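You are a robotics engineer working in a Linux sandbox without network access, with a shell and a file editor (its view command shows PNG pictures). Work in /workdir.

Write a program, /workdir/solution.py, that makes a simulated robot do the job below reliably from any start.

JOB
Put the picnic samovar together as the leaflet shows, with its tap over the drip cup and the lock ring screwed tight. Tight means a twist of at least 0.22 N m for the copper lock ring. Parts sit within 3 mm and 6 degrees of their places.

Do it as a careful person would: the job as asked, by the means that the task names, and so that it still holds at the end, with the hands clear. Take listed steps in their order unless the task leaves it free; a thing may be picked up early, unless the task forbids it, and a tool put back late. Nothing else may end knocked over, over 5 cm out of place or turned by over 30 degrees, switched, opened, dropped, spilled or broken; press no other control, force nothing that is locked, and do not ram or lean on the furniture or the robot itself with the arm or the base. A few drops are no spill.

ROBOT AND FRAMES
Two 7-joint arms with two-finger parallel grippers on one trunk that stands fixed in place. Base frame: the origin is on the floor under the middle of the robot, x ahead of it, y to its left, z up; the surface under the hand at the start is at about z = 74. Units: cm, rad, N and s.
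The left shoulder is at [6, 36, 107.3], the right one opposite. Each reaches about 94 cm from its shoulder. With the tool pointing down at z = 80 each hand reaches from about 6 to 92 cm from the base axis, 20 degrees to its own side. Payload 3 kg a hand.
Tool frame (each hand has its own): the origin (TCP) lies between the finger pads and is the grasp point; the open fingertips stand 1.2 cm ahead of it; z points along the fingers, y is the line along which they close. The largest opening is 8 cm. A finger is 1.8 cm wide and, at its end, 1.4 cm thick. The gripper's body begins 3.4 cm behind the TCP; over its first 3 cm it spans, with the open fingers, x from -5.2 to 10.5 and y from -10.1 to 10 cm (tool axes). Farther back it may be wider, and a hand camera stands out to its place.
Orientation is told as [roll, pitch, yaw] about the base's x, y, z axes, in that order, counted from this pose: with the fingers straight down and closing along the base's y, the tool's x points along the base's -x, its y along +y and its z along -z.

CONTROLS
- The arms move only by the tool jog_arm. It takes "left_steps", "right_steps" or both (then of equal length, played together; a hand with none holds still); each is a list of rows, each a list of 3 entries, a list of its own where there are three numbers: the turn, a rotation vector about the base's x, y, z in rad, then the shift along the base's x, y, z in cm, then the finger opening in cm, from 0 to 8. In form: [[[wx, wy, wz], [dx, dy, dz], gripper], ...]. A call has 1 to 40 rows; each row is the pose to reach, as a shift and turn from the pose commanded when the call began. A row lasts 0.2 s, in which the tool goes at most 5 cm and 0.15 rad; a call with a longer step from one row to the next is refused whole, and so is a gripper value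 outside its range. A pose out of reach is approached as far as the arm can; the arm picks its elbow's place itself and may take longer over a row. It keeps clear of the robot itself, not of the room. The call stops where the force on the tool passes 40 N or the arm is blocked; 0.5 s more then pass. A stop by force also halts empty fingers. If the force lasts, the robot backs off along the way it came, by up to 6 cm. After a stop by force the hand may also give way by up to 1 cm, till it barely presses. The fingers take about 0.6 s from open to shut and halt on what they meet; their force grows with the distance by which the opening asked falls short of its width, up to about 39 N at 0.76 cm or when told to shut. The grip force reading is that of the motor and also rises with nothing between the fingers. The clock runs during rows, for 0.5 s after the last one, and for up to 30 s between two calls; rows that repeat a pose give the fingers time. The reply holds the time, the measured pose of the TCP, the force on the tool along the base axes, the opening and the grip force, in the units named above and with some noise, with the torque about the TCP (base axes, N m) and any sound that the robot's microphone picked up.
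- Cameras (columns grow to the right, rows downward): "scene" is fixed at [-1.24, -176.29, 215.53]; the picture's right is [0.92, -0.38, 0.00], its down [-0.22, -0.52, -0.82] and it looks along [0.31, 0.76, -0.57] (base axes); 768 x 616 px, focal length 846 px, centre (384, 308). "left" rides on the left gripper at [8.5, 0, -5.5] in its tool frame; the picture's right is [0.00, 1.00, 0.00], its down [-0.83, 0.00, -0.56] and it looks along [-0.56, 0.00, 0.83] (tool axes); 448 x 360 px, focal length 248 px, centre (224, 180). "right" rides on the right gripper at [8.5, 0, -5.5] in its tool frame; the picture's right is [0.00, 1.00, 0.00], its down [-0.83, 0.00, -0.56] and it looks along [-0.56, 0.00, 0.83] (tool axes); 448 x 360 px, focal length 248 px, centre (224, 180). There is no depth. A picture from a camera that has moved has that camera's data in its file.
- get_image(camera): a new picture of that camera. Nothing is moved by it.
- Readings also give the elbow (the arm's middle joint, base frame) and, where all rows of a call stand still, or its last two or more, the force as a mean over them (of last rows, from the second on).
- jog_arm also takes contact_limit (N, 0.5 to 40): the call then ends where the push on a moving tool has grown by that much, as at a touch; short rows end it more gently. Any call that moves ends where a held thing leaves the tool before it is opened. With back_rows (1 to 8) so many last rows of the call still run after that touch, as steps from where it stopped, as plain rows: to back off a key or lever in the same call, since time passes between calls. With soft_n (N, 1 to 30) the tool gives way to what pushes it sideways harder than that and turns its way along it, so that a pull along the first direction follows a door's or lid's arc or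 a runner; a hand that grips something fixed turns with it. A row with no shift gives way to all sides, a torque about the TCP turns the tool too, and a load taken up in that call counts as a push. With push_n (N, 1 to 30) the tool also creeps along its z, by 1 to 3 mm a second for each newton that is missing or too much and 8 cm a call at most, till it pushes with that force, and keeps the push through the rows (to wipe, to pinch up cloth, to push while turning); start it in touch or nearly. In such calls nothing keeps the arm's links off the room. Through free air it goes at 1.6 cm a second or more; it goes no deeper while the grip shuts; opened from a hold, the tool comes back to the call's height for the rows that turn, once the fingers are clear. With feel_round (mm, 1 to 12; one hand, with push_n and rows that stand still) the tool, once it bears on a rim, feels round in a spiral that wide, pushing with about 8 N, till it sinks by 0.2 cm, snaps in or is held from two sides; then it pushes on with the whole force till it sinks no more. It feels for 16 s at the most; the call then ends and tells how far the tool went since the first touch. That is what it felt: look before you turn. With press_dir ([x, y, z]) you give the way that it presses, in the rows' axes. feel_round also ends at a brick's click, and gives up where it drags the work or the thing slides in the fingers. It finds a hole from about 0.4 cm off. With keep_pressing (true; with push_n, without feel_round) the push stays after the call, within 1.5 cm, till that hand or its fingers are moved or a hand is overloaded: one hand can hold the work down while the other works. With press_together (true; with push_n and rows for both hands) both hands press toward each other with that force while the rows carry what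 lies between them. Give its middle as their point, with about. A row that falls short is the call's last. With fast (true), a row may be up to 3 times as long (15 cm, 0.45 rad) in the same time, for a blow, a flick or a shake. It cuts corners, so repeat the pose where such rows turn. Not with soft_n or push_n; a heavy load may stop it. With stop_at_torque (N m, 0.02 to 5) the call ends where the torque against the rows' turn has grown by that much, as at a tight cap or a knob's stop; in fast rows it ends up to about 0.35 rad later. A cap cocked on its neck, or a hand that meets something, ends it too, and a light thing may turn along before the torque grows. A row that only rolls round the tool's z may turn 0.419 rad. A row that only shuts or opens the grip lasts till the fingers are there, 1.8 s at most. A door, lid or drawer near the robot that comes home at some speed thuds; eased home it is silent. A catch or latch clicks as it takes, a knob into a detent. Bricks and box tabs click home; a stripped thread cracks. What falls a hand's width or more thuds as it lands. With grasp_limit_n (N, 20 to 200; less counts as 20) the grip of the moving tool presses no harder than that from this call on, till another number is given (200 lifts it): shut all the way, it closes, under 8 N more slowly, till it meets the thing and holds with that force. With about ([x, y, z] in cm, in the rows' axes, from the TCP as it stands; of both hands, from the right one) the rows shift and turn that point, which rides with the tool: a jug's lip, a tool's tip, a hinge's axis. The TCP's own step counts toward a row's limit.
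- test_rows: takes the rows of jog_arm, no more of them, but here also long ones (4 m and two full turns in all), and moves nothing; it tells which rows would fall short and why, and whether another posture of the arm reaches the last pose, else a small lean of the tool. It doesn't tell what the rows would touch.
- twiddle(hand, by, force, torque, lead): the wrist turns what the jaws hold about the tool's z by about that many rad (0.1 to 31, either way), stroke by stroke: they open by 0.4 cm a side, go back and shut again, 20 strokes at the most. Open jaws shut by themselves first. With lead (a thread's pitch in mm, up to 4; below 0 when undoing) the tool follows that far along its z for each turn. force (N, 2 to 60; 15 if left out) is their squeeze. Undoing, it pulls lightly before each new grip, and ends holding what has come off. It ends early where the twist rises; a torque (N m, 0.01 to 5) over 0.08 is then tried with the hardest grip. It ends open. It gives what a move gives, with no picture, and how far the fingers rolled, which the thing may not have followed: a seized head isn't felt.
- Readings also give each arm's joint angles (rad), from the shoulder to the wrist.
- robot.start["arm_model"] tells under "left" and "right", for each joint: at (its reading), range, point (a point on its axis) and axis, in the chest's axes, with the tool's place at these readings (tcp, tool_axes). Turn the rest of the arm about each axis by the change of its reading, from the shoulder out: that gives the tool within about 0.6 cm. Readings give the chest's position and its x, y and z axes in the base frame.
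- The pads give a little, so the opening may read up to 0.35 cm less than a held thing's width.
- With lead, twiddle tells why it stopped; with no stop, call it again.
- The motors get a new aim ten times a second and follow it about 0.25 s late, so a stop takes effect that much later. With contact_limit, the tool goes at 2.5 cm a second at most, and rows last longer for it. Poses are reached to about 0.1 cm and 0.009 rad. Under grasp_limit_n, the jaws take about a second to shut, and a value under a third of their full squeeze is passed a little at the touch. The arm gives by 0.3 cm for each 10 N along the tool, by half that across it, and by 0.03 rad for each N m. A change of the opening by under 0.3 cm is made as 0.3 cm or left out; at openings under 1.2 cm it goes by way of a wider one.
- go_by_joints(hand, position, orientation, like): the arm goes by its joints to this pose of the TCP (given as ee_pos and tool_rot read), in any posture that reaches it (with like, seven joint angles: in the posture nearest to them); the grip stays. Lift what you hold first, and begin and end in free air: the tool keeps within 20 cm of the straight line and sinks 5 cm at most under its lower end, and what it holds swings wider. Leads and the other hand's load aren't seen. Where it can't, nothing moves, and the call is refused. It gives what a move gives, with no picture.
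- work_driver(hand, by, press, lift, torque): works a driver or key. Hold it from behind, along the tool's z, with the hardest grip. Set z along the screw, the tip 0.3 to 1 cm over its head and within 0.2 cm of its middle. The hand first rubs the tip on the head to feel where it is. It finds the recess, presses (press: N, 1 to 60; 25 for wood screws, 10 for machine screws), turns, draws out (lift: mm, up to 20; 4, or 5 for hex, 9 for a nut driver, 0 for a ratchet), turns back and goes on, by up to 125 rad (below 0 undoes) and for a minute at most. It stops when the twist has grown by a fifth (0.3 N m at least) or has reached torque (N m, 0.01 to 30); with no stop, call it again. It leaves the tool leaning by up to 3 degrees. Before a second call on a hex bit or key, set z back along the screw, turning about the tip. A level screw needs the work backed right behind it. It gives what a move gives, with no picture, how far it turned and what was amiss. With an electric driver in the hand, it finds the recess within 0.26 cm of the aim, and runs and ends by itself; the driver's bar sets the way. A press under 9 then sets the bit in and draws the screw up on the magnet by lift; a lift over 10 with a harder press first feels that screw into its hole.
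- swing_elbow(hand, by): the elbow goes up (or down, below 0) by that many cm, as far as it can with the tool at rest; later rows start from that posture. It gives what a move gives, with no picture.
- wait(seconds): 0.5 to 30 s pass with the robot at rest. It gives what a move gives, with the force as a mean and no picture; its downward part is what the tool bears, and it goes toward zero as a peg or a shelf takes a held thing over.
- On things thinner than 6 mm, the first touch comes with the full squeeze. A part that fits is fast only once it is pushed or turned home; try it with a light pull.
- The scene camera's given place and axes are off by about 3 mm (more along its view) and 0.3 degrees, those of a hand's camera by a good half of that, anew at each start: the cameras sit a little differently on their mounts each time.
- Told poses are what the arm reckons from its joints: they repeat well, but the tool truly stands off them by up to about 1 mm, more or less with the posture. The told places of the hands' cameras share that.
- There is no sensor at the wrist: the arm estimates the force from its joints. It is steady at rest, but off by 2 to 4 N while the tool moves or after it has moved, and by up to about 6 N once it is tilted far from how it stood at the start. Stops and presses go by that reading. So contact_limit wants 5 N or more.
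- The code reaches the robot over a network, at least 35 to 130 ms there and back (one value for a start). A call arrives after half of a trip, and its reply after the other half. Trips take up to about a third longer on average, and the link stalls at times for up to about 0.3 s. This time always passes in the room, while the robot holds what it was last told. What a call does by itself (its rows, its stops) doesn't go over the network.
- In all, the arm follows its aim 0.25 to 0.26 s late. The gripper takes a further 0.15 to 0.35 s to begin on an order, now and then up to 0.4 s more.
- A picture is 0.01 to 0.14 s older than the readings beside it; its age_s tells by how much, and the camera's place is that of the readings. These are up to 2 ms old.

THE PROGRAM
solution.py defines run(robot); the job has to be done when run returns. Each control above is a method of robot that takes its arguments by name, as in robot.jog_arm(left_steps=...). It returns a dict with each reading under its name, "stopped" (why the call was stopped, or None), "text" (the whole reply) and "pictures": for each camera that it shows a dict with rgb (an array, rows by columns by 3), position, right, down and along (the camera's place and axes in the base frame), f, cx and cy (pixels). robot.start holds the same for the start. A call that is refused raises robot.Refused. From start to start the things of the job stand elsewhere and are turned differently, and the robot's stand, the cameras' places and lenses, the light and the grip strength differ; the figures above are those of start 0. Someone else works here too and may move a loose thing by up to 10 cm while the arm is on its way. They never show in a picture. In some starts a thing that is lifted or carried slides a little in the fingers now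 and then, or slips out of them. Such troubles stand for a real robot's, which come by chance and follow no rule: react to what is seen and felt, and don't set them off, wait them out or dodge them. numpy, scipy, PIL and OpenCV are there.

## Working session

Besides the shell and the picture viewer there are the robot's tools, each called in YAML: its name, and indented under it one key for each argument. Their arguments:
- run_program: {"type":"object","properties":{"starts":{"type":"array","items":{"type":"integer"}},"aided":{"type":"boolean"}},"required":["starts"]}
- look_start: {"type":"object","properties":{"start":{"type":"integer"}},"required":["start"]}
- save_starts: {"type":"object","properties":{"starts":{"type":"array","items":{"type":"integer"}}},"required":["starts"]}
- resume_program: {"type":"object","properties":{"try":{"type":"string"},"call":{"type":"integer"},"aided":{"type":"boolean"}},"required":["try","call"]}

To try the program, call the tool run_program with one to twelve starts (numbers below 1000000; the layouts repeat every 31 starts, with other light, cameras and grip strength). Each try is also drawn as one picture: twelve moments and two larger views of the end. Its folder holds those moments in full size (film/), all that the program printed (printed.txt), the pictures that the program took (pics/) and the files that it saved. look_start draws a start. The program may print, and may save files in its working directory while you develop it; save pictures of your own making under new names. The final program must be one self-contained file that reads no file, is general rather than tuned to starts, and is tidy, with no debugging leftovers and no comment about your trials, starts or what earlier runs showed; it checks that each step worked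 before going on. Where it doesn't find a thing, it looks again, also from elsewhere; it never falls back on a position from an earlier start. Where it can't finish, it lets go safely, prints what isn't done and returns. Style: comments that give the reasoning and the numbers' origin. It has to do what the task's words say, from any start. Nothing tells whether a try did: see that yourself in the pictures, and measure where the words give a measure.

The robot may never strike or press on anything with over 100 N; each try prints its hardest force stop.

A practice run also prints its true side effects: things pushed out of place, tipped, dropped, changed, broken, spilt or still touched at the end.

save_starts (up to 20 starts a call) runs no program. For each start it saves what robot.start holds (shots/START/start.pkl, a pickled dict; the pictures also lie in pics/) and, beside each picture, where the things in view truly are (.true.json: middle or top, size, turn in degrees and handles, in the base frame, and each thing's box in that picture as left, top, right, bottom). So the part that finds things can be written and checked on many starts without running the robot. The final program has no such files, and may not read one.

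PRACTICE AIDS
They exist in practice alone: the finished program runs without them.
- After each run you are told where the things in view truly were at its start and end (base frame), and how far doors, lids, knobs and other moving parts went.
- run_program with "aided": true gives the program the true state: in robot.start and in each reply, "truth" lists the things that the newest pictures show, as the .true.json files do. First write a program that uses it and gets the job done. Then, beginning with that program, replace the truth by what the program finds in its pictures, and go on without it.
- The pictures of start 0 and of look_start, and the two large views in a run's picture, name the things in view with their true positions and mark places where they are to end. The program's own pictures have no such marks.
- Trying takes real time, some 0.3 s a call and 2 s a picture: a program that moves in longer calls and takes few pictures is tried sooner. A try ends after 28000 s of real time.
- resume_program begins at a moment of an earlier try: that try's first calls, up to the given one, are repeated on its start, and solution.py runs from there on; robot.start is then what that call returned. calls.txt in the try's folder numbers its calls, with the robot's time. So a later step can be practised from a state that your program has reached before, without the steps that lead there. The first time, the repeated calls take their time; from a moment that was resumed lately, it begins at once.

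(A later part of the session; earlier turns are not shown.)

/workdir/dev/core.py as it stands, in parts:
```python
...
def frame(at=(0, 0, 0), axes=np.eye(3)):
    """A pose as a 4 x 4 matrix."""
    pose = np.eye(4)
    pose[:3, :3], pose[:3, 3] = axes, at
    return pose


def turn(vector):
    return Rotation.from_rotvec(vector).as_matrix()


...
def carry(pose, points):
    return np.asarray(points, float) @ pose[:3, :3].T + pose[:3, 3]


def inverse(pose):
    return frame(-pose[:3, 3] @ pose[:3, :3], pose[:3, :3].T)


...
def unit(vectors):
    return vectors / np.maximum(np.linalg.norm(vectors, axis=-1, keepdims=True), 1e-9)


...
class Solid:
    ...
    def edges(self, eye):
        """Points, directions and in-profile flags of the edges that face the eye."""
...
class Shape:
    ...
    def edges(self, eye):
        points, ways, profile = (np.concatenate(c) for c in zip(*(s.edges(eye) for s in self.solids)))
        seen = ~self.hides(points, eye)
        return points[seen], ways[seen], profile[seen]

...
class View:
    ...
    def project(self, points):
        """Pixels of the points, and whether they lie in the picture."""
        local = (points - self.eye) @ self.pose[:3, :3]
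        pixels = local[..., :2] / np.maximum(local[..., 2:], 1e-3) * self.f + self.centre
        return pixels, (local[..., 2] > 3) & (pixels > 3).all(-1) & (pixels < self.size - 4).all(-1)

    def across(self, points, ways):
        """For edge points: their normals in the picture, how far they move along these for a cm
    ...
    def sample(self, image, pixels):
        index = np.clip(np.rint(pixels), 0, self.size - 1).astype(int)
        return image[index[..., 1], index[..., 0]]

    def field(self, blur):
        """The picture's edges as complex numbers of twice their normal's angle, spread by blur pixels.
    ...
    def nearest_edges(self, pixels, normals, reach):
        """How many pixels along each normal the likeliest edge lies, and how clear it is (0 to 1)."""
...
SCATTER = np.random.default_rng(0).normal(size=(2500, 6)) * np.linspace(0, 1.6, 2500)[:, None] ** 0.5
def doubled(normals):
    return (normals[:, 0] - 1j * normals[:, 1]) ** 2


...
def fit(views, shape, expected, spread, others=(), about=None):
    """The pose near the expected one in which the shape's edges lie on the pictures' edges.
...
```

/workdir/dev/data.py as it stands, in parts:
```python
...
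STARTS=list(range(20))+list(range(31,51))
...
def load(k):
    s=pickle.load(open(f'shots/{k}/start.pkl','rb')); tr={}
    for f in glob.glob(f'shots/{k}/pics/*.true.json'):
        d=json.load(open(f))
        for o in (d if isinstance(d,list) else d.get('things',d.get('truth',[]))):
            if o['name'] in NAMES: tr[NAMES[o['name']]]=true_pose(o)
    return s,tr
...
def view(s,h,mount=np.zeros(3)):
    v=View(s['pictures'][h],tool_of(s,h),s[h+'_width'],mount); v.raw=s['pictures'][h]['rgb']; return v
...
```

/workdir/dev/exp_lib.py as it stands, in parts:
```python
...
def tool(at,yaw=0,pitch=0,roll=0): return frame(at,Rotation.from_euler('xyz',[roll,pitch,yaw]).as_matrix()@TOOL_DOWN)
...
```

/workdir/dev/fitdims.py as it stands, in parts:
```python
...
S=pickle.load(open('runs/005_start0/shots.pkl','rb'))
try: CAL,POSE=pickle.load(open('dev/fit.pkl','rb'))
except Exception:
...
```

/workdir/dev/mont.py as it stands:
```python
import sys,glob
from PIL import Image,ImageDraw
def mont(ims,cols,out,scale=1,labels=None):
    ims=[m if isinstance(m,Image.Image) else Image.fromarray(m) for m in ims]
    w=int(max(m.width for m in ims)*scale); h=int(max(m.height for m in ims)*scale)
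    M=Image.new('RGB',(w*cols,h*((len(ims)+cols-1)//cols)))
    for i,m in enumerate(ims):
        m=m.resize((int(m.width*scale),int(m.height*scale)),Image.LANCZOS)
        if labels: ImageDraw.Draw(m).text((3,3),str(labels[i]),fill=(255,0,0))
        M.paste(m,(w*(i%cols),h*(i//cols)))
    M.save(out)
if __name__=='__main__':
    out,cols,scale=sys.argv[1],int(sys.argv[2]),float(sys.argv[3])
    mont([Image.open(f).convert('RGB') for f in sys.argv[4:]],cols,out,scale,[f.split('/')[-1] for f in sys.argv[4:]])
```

View /workdir/dev/a.png

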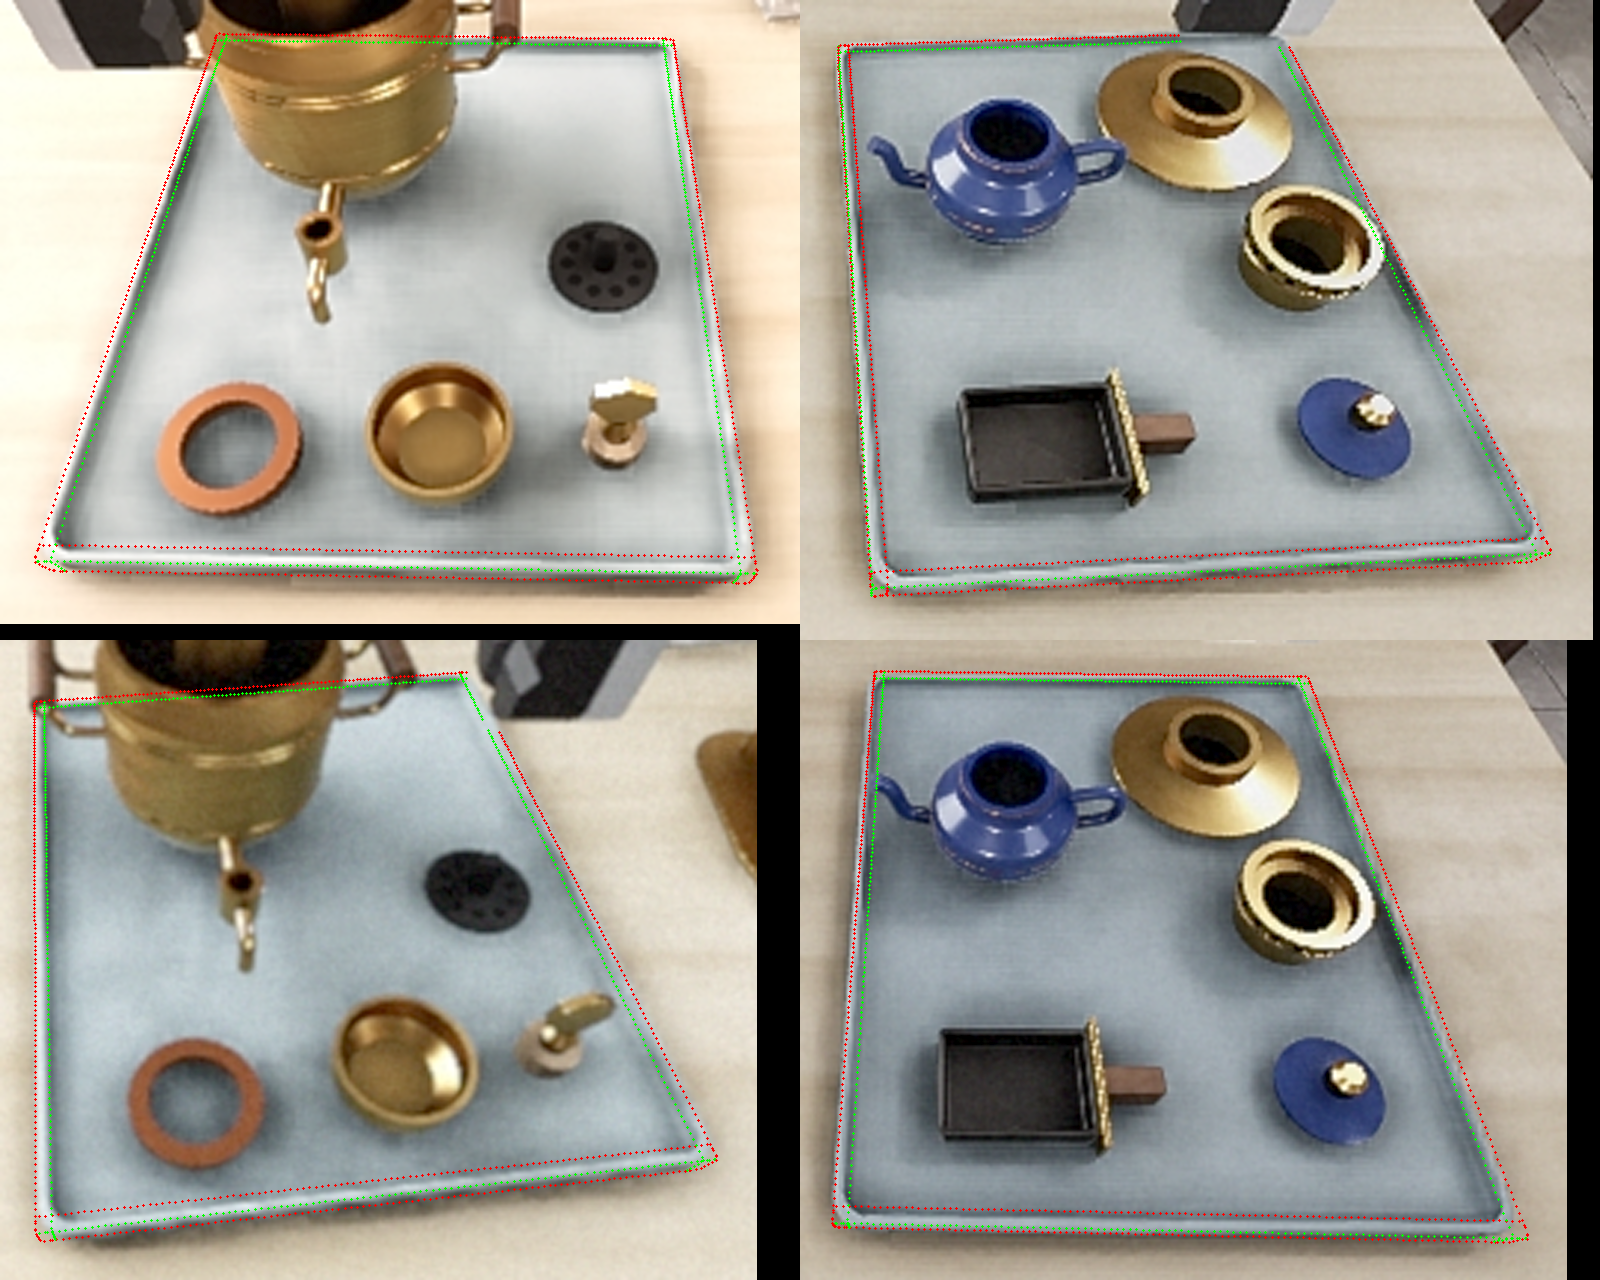

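```bash
cd /workdir && cat > dev/t.py <<'E'
from data import *
d=pickle.load(open('dev/fit.pkl','rb'))
print(type(d), d.keys() if isinstance(d,dict) else [type(x) for x in d])
try: print(d['CAL'])
except Exception as e: print(d[-1] if not isinstance(d,dict) else e)
ims=[]
for k,h in [(0,'left'),(0,'right'),(3,'right'),(7,'left')]:
    s,tr=load(k); v=view(s,h)
    im=cv2.resize(v.raw[235:360,20:428],None,fx=4,fy=4,interpolation=cv2.INTER_CUBIC); im=(255*(im/255.)**0.6).astype(np.uint8)
    if k<1 and h=='right':
      for sh,pose in v.fingers:
        p,w,pr=sh.edges(carry(inverse(pose),v.eye)); uv=v.project(carry(pose,p))[0]
        for q in (uv-[20,235]+0.5)*4-0.5: cv2.circle(im,(int(round(q[0])),int(round(q[1]))),1,(255,0,0),-1)
    ims.append(im)
mont(ims,1,'dev/a.png',0.8)
E
python3 dev/t.py; grep -n "CAL" dev/ba.py dev/fitdims.py | head -20
```

```text
<class 'tuple'> [<class 'dict'>, <class 'dict'>]
{'foot': array([[ 1.  ,  0.04,  0.  , 76.27],
       [-0.04,  1.  ,  0.  , -0.13],
       [ 0.  ,  0.  ,  1.  , 74.  ],
       [ 0.  ,  0.  ,  0.  ,  1.  ]]), 'drawer': array([[  1.  ,  -0.06,   0.  ,  63.41],
       [  0.06,   1.  ,   0.  , -32.85],
       [  0.  ,   0.  ,   1.  ,  74.6 ],
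       [  0.  ,   0.  ,   0.  ,   1.  ]]), 'tank': array([[ 1.  ,  0.02,  0.  , 80.79],
       [-0.02,  1.  ,  0.  , 32.22],
       [ 0.  ,  0.  ,  1.  , 74.6 ],
       [ 0.  ,  0.  ,  0.  ,  1.  ]]), 'grate': array([[ 1.  ,  0.02,  0.  , 73.53],
       [-0.02,  1.  ,  0.  , 19.86],
       [ 0.  ,  0.  ,  1.  , 74.6 ],
       [ 0.  ,  0.  ,  0.  ,  1.  ]]), 'lid': array([[  1.  ,  -0.05,   0.  ,  82.4 ],
       [  0.05,   1.  ,   0.  , -40.31],
       [  0.  ,   0.  ,   1.  ,  74.6 ],
       [  0.  ,   0.  ,   0.  ,   1.  ]]), 'key': array([[ 1.  ,  0.01,  0.  , 64.53],
       [-0.01,  1.  ,  0.  , 20.04],
       [ 0.  ,  0.  ,  1.  , 74.6 ],
       [ 0.  ,  0.  ,  0.  ,  1.  ]]), 'cup': array([[ 1.  ,  0.02,  0.  , 64.16],
       [-0.02,  1.  ,  0.  , 27.05],
       [ 0.  ,  0.  ,  1.  , 74.6 ],
       [ 0.  ,  0.  ,  0.  ,  1.  ]]), 'crown': array([[  1.  ,  -0.05,   0.  ,  72.53],
       [  0.05,   1.  ,   0.  , -42.92],
       [  0.  ,   0.  ,   1.  ,  74.6 ],
       [  0.  ,   0.  ,   0.  ,   1.  ]]), 'cover': array([[  1.  ,  -0.05,   0.  ,  64.03],
       [  0.05,   1.  ,   0.  , -42.96],
       [  0.  ,   0.  ,   1.  ,  74.6 ],
       [  0.  ,   0.  ,   0.  ,   1.  ]]), 'pot': array([[  1.  ,  -0.06,   0.  ,  76.16],
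       [  0.06,   1.  ,   0.  , -28.69],
       [  0.  ,   0.  ,   1.  ,  74.6 ],
       [  0.  ,   0.  ,   0.  ,   1.  ]]), 'ring': array([[ 1.  ,  0.02,  0.  , 64.03],
       [-0.02,  1.  ,  0.  , 35.56],
       [ 0.  ,  0.  ,  1.  , 74.6 ],
       [ 0.  ,  0.  ,  0.  ,  1.  ]])}
dev/ba.py:25:    for c in CAL:
dev/ba.py:26:        if len(CAL[c])==6: CAL[c]=np.r_[CAL[c],0,0]
dev/ba.py:36:            T=camT(s); x=CAL[s['cam']]
dev/ba.py:77:        for c in CAL: CAL[c]=CAL[c]+d[idx[c]]
dev/ba.py:91:    for c in CAL: print(c,np.round(CAL[c],4).tolist())
dev/fitdims.py:7:try: CAL,POSE=pickle.load(open('dev/fit.pkl','rb'))
dev/fitdims.py:9:    CAL=pickle.load(open('dev/cal005.pkl','rb'))
dev/fitdims.py:16:    x=CAL[s['cam']][:6]+s.get('dv',0); return frame(s['position'],np.c_[s['right'],s['down'],s['along']])@frame(x[:3],turn(x[3:6]))
```

View /workdir/dev/a.png

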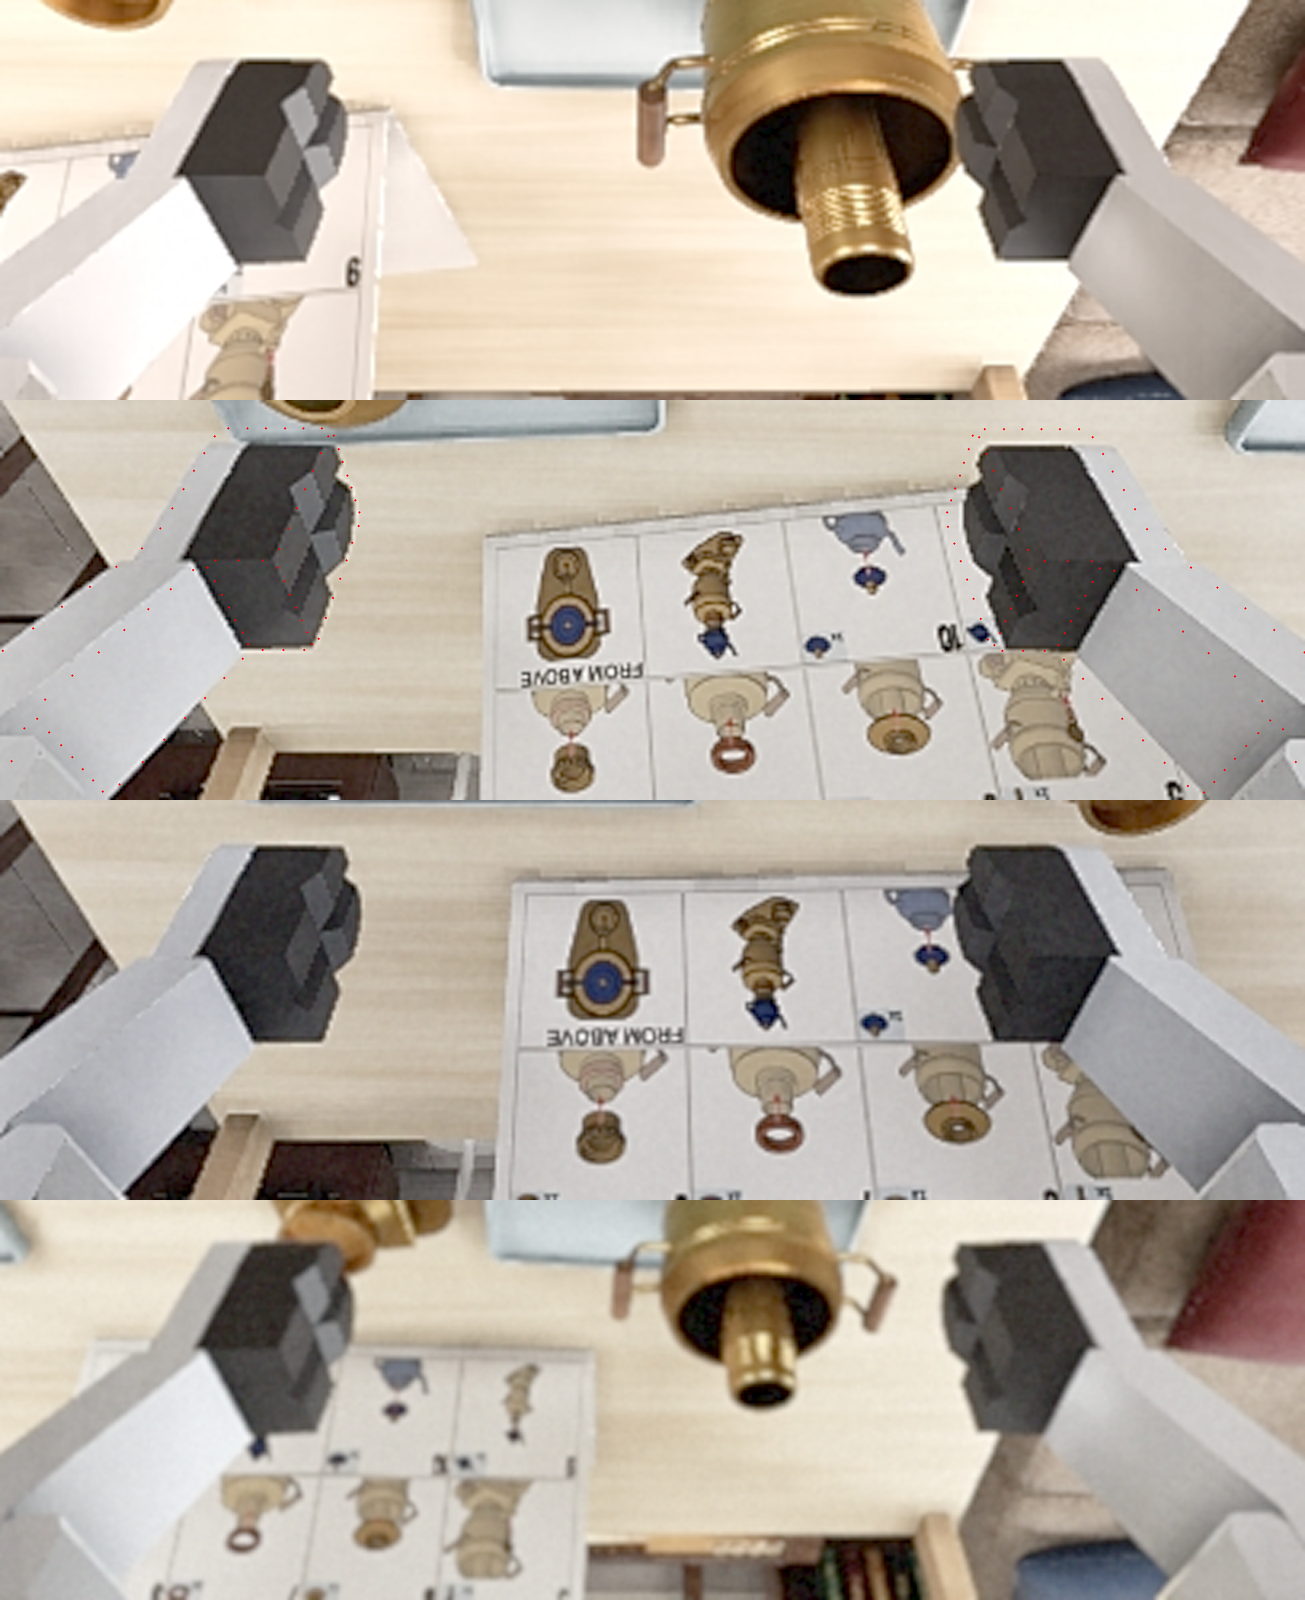

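```bash
cd /workdir && cat > dev/pads.py <<'E'
from data import *
CAL,_=pickle.load(open('dev/fit.pkl','rb'))
V=[(k,h,view(load(k)[0],h)) for k in STARTS for h in('left','right')]
for k,h,v in V[:2]:
    c=CAL[h]; T=inverse(v.tool)@v.pose; T2=T@frame(c[:3],turn(c[3:6]))
    # equivalent translation at the TCP
    p=carry(inverse(T2),np.zeros(3)); eq=-carry(T,p)
    print(h,'told',T[:3,3],'BA shift',T2[:3,3]-T[:3,3],'rot',c[3:6]*1000,'equiv',eq, 'told rot',np.round(T[:3,:3],4).tolist())
def lines(a,y0,zt,zb,w=8.0):
    P=[];W=[];I=[]
    for s in(-1,1):
        for i,(p,q) in enumerate([((a,0.3,zb),(a,y0,zb)),((a,y0,zb-0.1),(a,y0,zt+0.1)),((a-0.1,y0,zt),(-a+0.1,y0,zt)),((-a,0.25,zt),(-a,y0-0.1,zt))]):
            p=np.array(p);q=np.array(q);p[1]=s*(p[1]+w/2);q[1]=s*(q[1]+w/2)
            for t in np.linspace(0,1,10): P.append(p+t*(q-p));W.append(unit(q-p));I.append(i)
    return np.array(P),np.array(W),np.array(I)
D=np.array([0.88,0.75,-0.6,1.15]); M={}
for it in range(6):
    res=[]
    for k,h,v in V:
        P,W,I=lines(*D); R=v.tool[:3,:3]
        if (k,h) not in M:
            n=v.across(carry(v.tool,P),W@R.T)[0]; ch=SCATTER[:,:3]*0.2
            r=(v.sample(v.field(1),v.project(carry(v.tool,P+ch[:,None]))[0])*doubled(n)).real.mean(1); M[k,h]=ch[r.argmax()]
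        for reach in (3,2,2):
            X=carry(v.tool,P+M[k,h]); n,sl,_=v.across(X,W@R.T); o,c=v.nearest_edges(v.project(X)[0],n,reach); w=c/(1+(o/0.8)**2); J=sl@R
            M[k,h]=M[k,h]+np.linalg.solve((J.T*w)@J+np.eye(3),J.T@(w*o))
        JD=np.stack([((lines(*(D+np.eye(4)[j]*1e-3))[0]-P)*J).sum(1)/1e-3 for j in range(4)],1)
        res.append((J,JD,o,w,I))
    A=np.zeros((4,4));b=np.zeros(4)
    for J,JD,o,w,I in res:
        H=np.linalg.inv((J.T*w)@J+np.eye(3)*0.01); K=JD-J@H@((J.T*w)@JD); A+=(K.T*w)@K; b+=K.T@(w*o)
    print(it,D.round(3),np.linalg.eigvalsh(A),[round(np.mean([np.average(o[I==i],weights=w[I==i]+1e-6) for J,JD,o,w,I in res]),2) for i in range(4)],np.mean([w.mean() for J,JD,o,w,I in res]))
    D=D+np.linalg.solve(A+np.eye(4)*3000,b)
for h in('left','right'):
    m=-np.array([M[k,h] for k in STARTS]); print(h,'mean',m.mean(0),'sd',m.std(0),'start0',m[0])
E
python3 dev/pads.py
```

```text
left told [ 8.69  0.02 -5.47] BA shift [-0.14  0.01  0.12] rot [0.28 1.42 1.17] equiv [-0.14  0.02  0.12] told rot [[-0.0001, -0.8276, -0.5614], [1.0, 0.0, -0.0003], [0.0002, -0.5614, 0.8276]]
right told [ 8.55 -0.   -5.53] BA shift [-0.18 -0.11  0.25] rot [-0.8   1.81 -3.89] equiv [-0.18 -0.08  0.25] told rot [[-0.0, -0.8273, -0.5618], [1.0, 0.0005, -0.0008], [0.0009, -0.5618, 0.8273]]
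0 [ 0.88  0.75 -0.6   1.15] [     0.        0.    78970.79 360536.69] [np.float64(0.09), np.float64(-0.03), np.float64(0.03), np.float64(0.01)] 0.4868005746100499
1 [ 0.92  0.75 -0.57  1.12] [     0.        0.   101070.56 405015.98] [np.float64(0.04), np.float64(-0.11), np.float64(0.05), np.float64(0.02)] 0.5746233287860922
2 [ 0.93  0.75 -0.57  1.12] [     0.       0.  103637.6 412745.5] [np.float64(0.05), np.float64(-0.07), np.float64(0.05), np.float64(0.01)] 0.5810904340622278
3 [ 0.94  0.75 -0.56  1.11] [     0.        0.   104992.84 414601.17] [np.float64(0.06), np.float64(-0.06), np.float64(0.05), np.float64(0.02)] 0.5823733399788705
4 [ 0.94  0.75 -0.56  1.11] [     0.        0.   105420.54 415990.8 ] [np.float64(0.06), np.float64(-0.06), np.float64(0.05), np.float64(0.02)] 0.5836653163715878
5 [ 0.94  0.75 -0.56  1.11] [     0.        0.   106134.7  416961.56] [np.float64(0.05), np.float64(-0.05), np.float64(0.05), np.float64(0.02)] 0.5843110952152605
left mean [-0.25 -0.02  0.03] sd [0.23 0.14 0.17] start0 [-0.01  0.    0.23]
right mean [-0.21 -0.01  0.09] sd [0.15 0.11 0.16] start0 [-0.04 -0.07  0.23]
```

```bash
cd /workdir && cat >> dev/pads.py <<'E'
print([ (k,h[0],round(r[3].mean(),2)) for (k,h,v),r in zip(V,res)])
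ims=[]
for j in [0,1,4,5,8,9]:
    k,h,v=V[j]; P,W,I=lines(*D); uv=v.project(carry(v.tool,P+M[k,h]))[0]
    for lo in ([60,235],[305,235]):
        im=cv2.resize(v.raw[lo[1]:lo[1]+95,lo[0]:lo[0]+85],None,fx=5,fy=5,interpolation=cv2.INTER_CUBIC); im=(255*(im/255.)**0.6).astype(np.uint8)
        for q in (uv-lo+0.5)*5-0.5: cv2.circle(im,(int(round(q[0])),int(round(q[1]))),1,(255,0,0),-1)
        ims.append(im)
mont(ims,4,'dev/a.png',0.9)
E
python3 dev/pads.py | tail -1
```

```text
[(0, 'l', np.float64(0.45)), (0, 'r', np.float64(0.5)), (1, 'l', np.float64(0.65)), (1, 'r', np.float64(0.65)), (2, 'l', np.float64(0.73)), (2, 'r', np.float64(0.67)), (3, 'l', np.float64(0.51)), (3, 'r', np.float64(0.68)), (4, 'l', np.float64(0.61)), (4, 'r', np.float64(0.52)), (5, 'l', np.float64(0.73)), (5, 'r', np.float64(0.66)), (6, 'l', np.float64(0.44)), (6, 'r', np.float64(0.64)), (7, 'l', np.float64(0.57)), (7, 'r', np.float64(0.52)), (8, 'l', np.float64(0.62)), (8, 'r', np.float64(0.66)), (9, 'l', np.float64(0.34)), (9, 'r', np.float64(0.68)), (10, 'l', np.float64(0.54)), (10, 'r', np.float64(0.6)), (11, 'l', np.float64(0.53)), (11, 'r', np.float64(0.64)), (12, 'l', np.float64(0.54)), (12, 'r', np.float64(0.63)), (13, 'l', np.float64(0.48)), (13, 'r', np.float64(0.69)), (14, 'l', np.float64(0.43)), (14, 'r', np.float64(0.68)), (15, 'l', np.float64(0.7)), (15, 'r', np.float64(0.61)), (16, 'l', np.float64(0.56)), (16, 'r', np.float64(0.67)), (17, 'l', np.float64(0.62)), (17, 'r', np.float64(0.63)), (18, 'l', np.float64(0.62)), (18, 'r', np.float64(0.63)), (19, 'l', np.float64(0.67)), (19, 'r', np.float64(0.7)), (31, 'l', np.float64(0.57)), (31, 'r', np.float64(0.53)), (32, 'l', np.float64(0.63)), (32, 'r', np.float64(0.59)), (33, 'l', np.float64(0.45)), (33, 'r', np.float64(0.69)), (34,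 'l', np.float64(0.67)), (34, 'r', np.float64(0.7)), (35, 'l', np.float64(0.42)), (35, 'r', np.float64(0.61)), (36, 'l', np.float64(0.61)), (36, 'r', np.float64(0.66)), (37, 'l', np.float64(0.47)), (37, 'r', np.float64(0.7)), (38, 'l', np.float64(0.49)), (38, 'r', np.float64(0.5)), (39, 'l', np.float64(0.66)), (39, 'r', np.float64(0.74)), (40, 'l', np.float64(0.48)), (40, 'r', np.float64(0.49)), (41, 'l', np.float64(0.47)), (41, 'r', np.float64(0.62)), (42, 'l', np.float64(0.59)), (42, 'r', np.float64(0.65)), (43, 'l', np.float64(0.38)), (43, 'r', np.float64(0.43)), (44, 'l', np.float64(0.44)), (44, 'r', np.float64(0.69)), (45, 'l', np.float64(0.65)), (45, 'r', np.float64(0.64)), (46, 'l', np.float64(0.56)), (46, 'r', np.float64(0.6)), (47, 'l', np.float64(0.42)), (47, 'r', np.float64(0.58)), (48, 'l', np.float64(0.56)), (48, 'r', np.float64(0.62)), (49, 'l', np.float64(0.46)), (49, 'r', np.float64(0.66)), (50, 'l', np.float64(0.49)), (50, 'r', np.float64(0.61))]
```

View /workdir/dev/a.png

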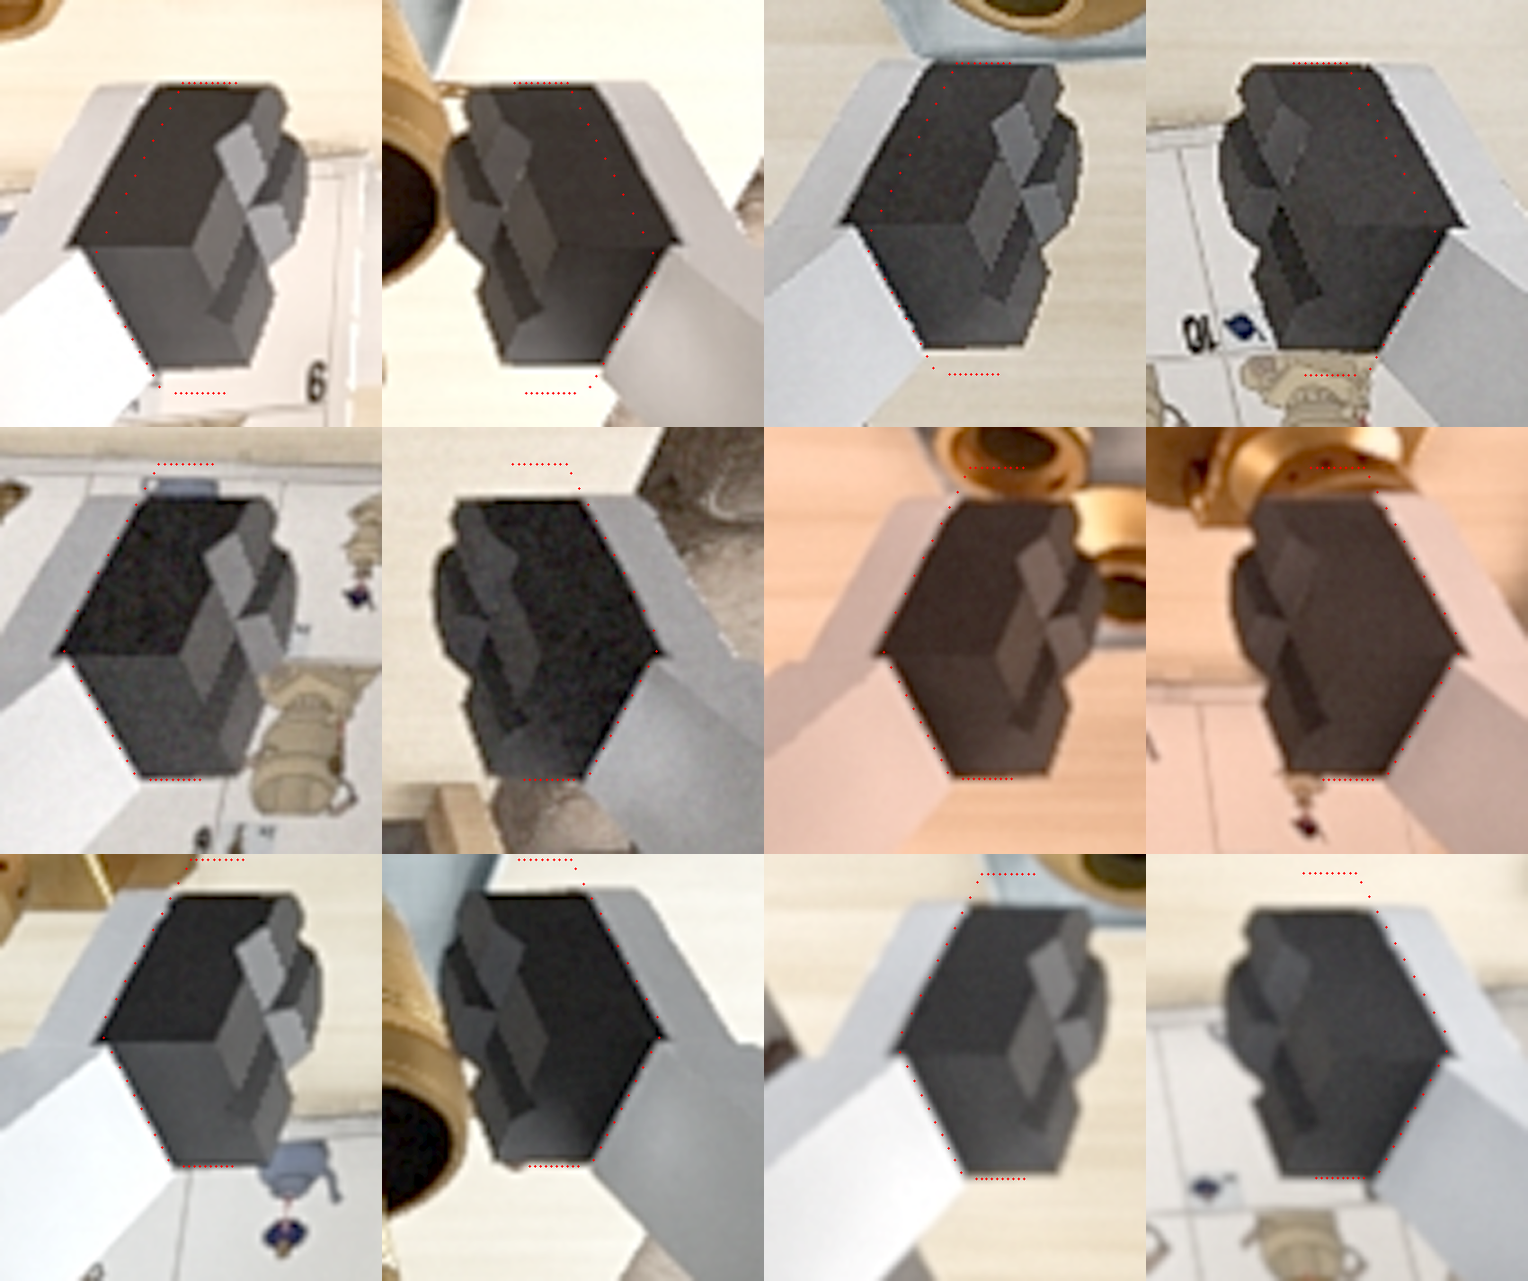

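```bash
cd /workdir && cat > dev/t.py <<'E'
from data import *
CAL,_=pickle.load(open('dev/fit.pkl','rb'))
s,tr=load(0)
for h,rows in (('left',(95/0.9,246/0.9,366/0.9)),('right',(64/0.9,224/0.9,349/0.9))):
    if h=='left': rows=(85/0.9,246/0.9,366/0.9)
    v=view(s,h); c=CAL[h]; T=inverse(v.tool)@v.pose@frame(c[:3],turn(c[3:6]))
    for r,x in zip(rows,(0.88,0.88,-0.88)):
        vv=(r+0.5)/5-0.5+235; d=T[:3,:3]@[0,(vv-179.5)/248,1]; t=(x-T[0,3])/d[0]; print(h,(T[:3,3]+t*d).round(3))
E
python3 dev/t.py
```

```text
left [0.88 0.04 0.92]
left [ 0.88  0.03 -0.56]
left [-0.88  0.03 -0.53]
right [ 0.88 -0.1   1.04]
right [ 0.88 -0.09 -0.44]
right [-0.88 -0.09 -0.44]
```

```bash
cd /workdir && python3 - <<'E'
s=open('dev/pads.py').read()
s=s.replace("def lines(a,y0,zt,zb,w=8.0)","def lines(a,y0,zt,zb,y1,w=8.0)").replace("((a,y0,zb-0.1),(a,y0,zt+0.1))","((a,y1,zb-0.1),(a,y1,zt+0.1))").replace("[0.88,0.75,-0.6,1.15]","[0.88,0.75,-0.5,0.98,0.82]").replace("np.eye(4)","np.eye(5)").replace("for j in range(4)],1)","for j in range(5)],1)").replace("np.zeros((4,4));b=np.zeros(4)","np.zeros((5,5));b=np.zeros(5)")
s=s.replace("round(r[3].mean(),2))","float(round(r[3].mean(),2)))")
open('dev/pads.py','w').write(s)
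E
python3 dev/pads.py
```

```text
left told [ 8.69  0.02 -5.47] BA shift [-0.14  0.01  0.12] rot [0.28 1.42 1.17] equiv [-0.14  0.02  0.12] told rot [[-0.0001, -0.8276, -0.5614], [1.0, 0.0, -0.0003], [0.0002, -0.5614, 0.8276]]
right told [ 8.55 -0.   -5.53] BA shift [-0.18 -0.11  0.25] rot [-0.8   1.81 -3.89] equiv [-0.18 -0.08  0.25] told rot [[-0.0, -0.8273, -0.5618], [1.0, 0.0005, -0.0008], [0.0009, -0.5618, 0.8273]]
0 [ 0.88  0.75 -0.5   0.98  0.82] [     0.        0.      244.19 730896.31 806293.57] [np.float64(-0.0), np.float64(-0.02), np.float64(0.02), np.float64(0.02)] 0.7230733030313454
1 [ 0.86  0.74 -0.49  0.97  0.84] [     0.        0.      300.8  870065.53 966170.47] [np.float64(0.0), np.float64(-0.05), np.float64(0.05), np.float64(0.01)] 0.8099170400863367
2 [ 0.85  0.73 -0.5   0.98  0.84] [      0.         0.       333.65  905582.37 1019643.03] [np.float64(0.0), np.float64(-0.06), np.float64(0.05), np.float64(0.02)] 0.8338226441565013
3 [ 0.84  0.73 -0.51  0.98  0.85] [      0.         0.       342.09  928338.85 1042924.99] [np.float64(-0.0), np.float64(-0.05), np.float64(0.05), np.float64(0.02)] 0.8462318767900155
4 [ 0.83  0.72 -0.51  0.99  0.85] [      0.         0.       342.48  936476.04 1054430.01] [np.float64(-0.0), np.float64(-0.06), np.float64(0.05), np.float64(0.02)] 0.8510190280894921
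5 [ 0.82  0.72 -0.51  0.99  0.86] [      0.         0.       342.39  938163.79 1055113.66] [np.float64(0.0), np.float64(-0.05), np.float64(0.05), np.float64(0.02)] 0.8516593514102322
left mean [-0.39 -0.01  0.14] sd [0.14 0.09 0.21] start0 [-0.36  0.    0.31]
right mean [-0.21 -0.02  0.17] sd [0.13 0.11 0.16] start0 [-0.39 -0.07  0.32]
[(0, 'l', 0.93), (0, 'r', 0.88), (1, 'l', 0.94), (1, 'r', 0.85), (2, 'l', 0.91), (2, 'r', 0.87), (3, 'l', 0.74), (3, 'r', 0.96), (4, 'l', 0.9), (4, 'r', 0.8), (5, 'l', 0.89), (5, 'r', 0.92), (6, 'l', 0.81), (6, 'r', 0.89), (7, 'l', 0.85), (7, 'r', 0.72), (8, 'l', 0.85), (8, 'r', 0.91), (9, 'l', 0.78), (9, 'r', 0.92), (10, 'l', 0.75), (10, 'r', 0.83), (11, 'l', 0.72), (11, 'r', 0.95), (12, 'l', 0.72), (12, 'r', 0.88), (13, 'l', 0.66), (13, 'r', 0.92), (14, 'l', 0.82), (14, 'r', 0.92), (15, 'l', 0.87), (15, 'r', 0.77), (16, 'l', 0.75), (16, 'r', 0.9), (17, 'l', 0.89), (17, 'r', 0.93), (18, 'l', 0.88), (18, 'r', 0.82), (19, 'l', 0.91), (19, 'r', 0.87), (31, 'l', 0.77), (31, 'r', 0.92), (32, 'l', 0.89), (32, 'r', 0.84), (33, 'l', 0.87), (33, 'r', 0.93), (34, 'l', 0.94), (34, 'r', 0.9), (35, 'l', 0.81), (35, 'r', 0.88), (36, 'l', 0.91), (36, 'r', 0.91), (37, 'l', 0.75), (37, 'r', 0.83), (38, 'l', 0.87), (38, 'r', 0.52), (39, 'l', 0.81), (39, 'r', 0.93), (40, 'l', 0.79), (40, 'r', 0.9), (41, 'l', 0.85), (41, 'r', 0.91), (42, 'l', 0.79), (42, 'r', 0.89), (43, 'l', 0.86), (43, 'r', 0.9), (44, 'l', 0.77), (44, 'r', 0.93), (45, 'l', 0.82), (45, 'r', 0.91), (46, 'l', 0.76), (46, 'r', 0.78), (47, 'l', 0.84), (47, 'r', 0.82), (48, 'l', 0.85), (48, 'r', 0.88), (49, 'l', 0.91), (49, 'r', 0.88), (50, 'l', 0.89), (50, 'r', 0.85)]
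```

```bash
cd /workdir && python3 - <<'E'
s=open('dev/pads.py').read()
s=s.replace("res.append((J,JD,o,w,I))","res.append((J,JD,o,w,I)); PR.append((inverse(v.tool)@v.pose)[:3,3]-[8.5,0,-5.5]-M[k,h])").replace("    res=[]\n","    res=[];PR=[]\n")
s=s.replace("""    for J,JD,o,w,I in res:
        H=""","""    for (J,JD,o,w,I),pr in zip(res,PR):
        J=np.r_[J,np.eye(3)];JD=np.r_[JD,np.zeros((3,5))];o=np.r_[o,pr];w=np.r_[w,[10,10,10]]
        H=""").replace("np.eye(5)*3000","np.eye(5)*1").replace("range(6):","range(8):").replace("D.round(3)","D.round(3).tolist()")
s=s.replace("+np.eye(3),J.T@(w*o))","+np.eye(3)*0.1,J.T@(w*o))")
s=s.replace("    D=D+np.linalg.solve(A+np.eye(5)*1,b)","""    dD=np.linalg.solve(A+np.eye(5),b); D=D+dD
    for (k,h,v),(J,JD,o,w,I) in zip(V,res): M[k,h]=M[k,h]-np.linalg.solve((J.T*w)@J,(J.T*w)@JD@dD)""")
open('dev/pads.py','w').write(s)
E
python3 dev/pads.py
```

```text
left told [ 8.69  0.02 -5.47] BA shift [-0.14  0.01  0.12] rot [0.28 1.42 1.17] equiv [-0.14  0.02  0.12] told rot [[-0.0001, -0.8276, -0.5614], [1.0, 0.0, -0.0003], [0.0002, -0.5614, 0.8276]]
right told [ 8.55 -0.   -5.53] BA shift [-0.18 -0.11  0.25] rot [-0.8   1.81 -3.89] equiv [-0.18 -0.08  0.25] told rot [[-0.0, -0.8273, -0.5618], [1.0, 0.0005, -0.0008], [0.0009, -0.5618, 0.8273]]
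0 [0.88, 0.75, -0.5, 0.98, 0.82] [   213.23    291.64   1836.83 733589.46 808090.44] [np.float64(-0.0), np.float64(-0.02), np.float64(0.02), np.float64(0.02)] 0.7230783789867419
1 [0.741, 0.757, -0.626, 1.061, 1.015] [   225.2     315.29   1831.22 804530.63 931038.42] [np.float64(0.01), np.float64(-0.04), np.float64(0.03), np.float64(0.02)] 0.7948657853543074
2 [0.718, 0.75, -0.638, 1.071, 1.036] [   229.25    327.15   1828.53 836899.3  981265.06] [np.float64(0.01), np.float64(-0.05), np.float64(0.03), np.float64(0.02)] 0.8182741330554351
3 [0.745, 0.771, -0.623, 1.046, 1.025] [   232.99    338.4    1826.62 857759.72 996518.98] [np.float64(0.0), np.float64(-0.05), np.float64(0.04), np.float64(0.02)] 0.8301337109406163
4 [0.75, 0.775, -0.62, 1.042, 1.024] [    233.16     338.69    1826.26  863326.24 1001169.82] [np.float64(0.01), np.float64(-0.05), np.float64(0.04), np.float64(0.02)] 0.8330320084909936
5 [0.751, 0.776, -0.62, 1.041, 1.024] [    233.23     338.88    1826.15  863370.32 1002239.34] [np.float64(0.01), np.float64(-0.05), np.float64(0.04), np.float64(0.02)] 0.8329118626567199
6 [0.749, 0.776, -0.62, 1.042, 1.025] [    233.24     339.02    1826.07  863759.5  1003466.73] [np.float64(0.01), np.float64(-0.05), np.float64(0.04), np.float64(0.02)] 0.8331884960308062
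7 [0.749, 0.776, -0.621, 1.042, 1.026] [    233.38     339.71    1825.88  866234.72 1003369.21] [np.float64(0.01), np.float64(-0.05), np.float64(0.04), np.float64(0.03)] 0.8348634751073286
left mean [-0.2  -0.01 -0.02] sd [0.14 0.09 0.21] start0 [-0.17  0.    0.14]
right mean [-0.03 -0.01  0.01] sd [0.14 0.11 0.16] start0 [-0.2  -0.07  0.15]
[(0, 'l', 0.91), (0, 'r', 0.88), (1, 'l', 0.92), (1, 'r', 0.83), (2, 'l', 0.87), (2, 'r', 0.86), (3, 'l', 0.71), (3, 'r', 0.94), (4, 'l', 0.89), (4, 'r', 0.81), (5, 'l', 0.89), (5, 'r', 0.89), (6, 'l', 0.8), (6, 'r', 0.88), (7, 'l', 0.82), (7, 'r', 0.72), (8, 'l', 0.84), (8, 'r', 0.88), (9, 'l', 0.75), (9, 'r', 0.91), (10, 'l', 0.75), (10, 'r', 0.82), (11, 'l', 0.7), (11, 'r', 0.91), (12, 'l', 0.72), (12, 'r', 0.87), (13, 'l', 0.62), (13, 'r', 0.91), (14, 'l', 0.8), (14, 'r', 0.9), (15, 'l', 0.85), (15, 'r', 0.74), (16, 'l', 0.72), (16, 'r', 0.89), (17, 'l', 0.88), (17, 'r', 0.91), (18, 'l', 0.85), (18, 'r', 0.81), (19, 'l', 0.88), (19, 'r', 0.85), (31, 'l', 0.76), (31, 'r', 0.91), (32, 'l', 0.88), (32, 'r', 0.81), (33, 'l', 0.85), (33, 'r', 0.91), (34, 'l', 0.9), (34, 'r', 0.88), (35, 'l', 0.78), (35, 'r', 0.86), (36, 'l', 0.89), (36, 'r', 0.89), (37, 'l', 0.77), (37, 'r', 0.81), (38, 'l', 0.85), (38, 'r', 0.61), (39, 'l', 0.81), (39, 'r', 0.9), (40, 'l', 0.76), (40, 'r', 0.89), (41, 'l', 0.84), (41, 'r', 0.87), (42, 'l', 0.78), (42, 'r', 0.87), (43, 'l', 0.84), (43, 'r', 0.89), (44, 'l', 0.76), (44, 'r', 0.88), (45, 'l', 0.81), (45, 'r', 0.88), (46, 'l', 0.74), (46, 'r', 0.78), (47, 'l', 0.8), (47, 'r', 0.79), (48, 'l', 0.83), (48, 'r', 0.87), (49, 'l', 0.89), (49, 'r', 0.85), (50, 'l', 0.86), (50, 'r', 0.85)]
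```

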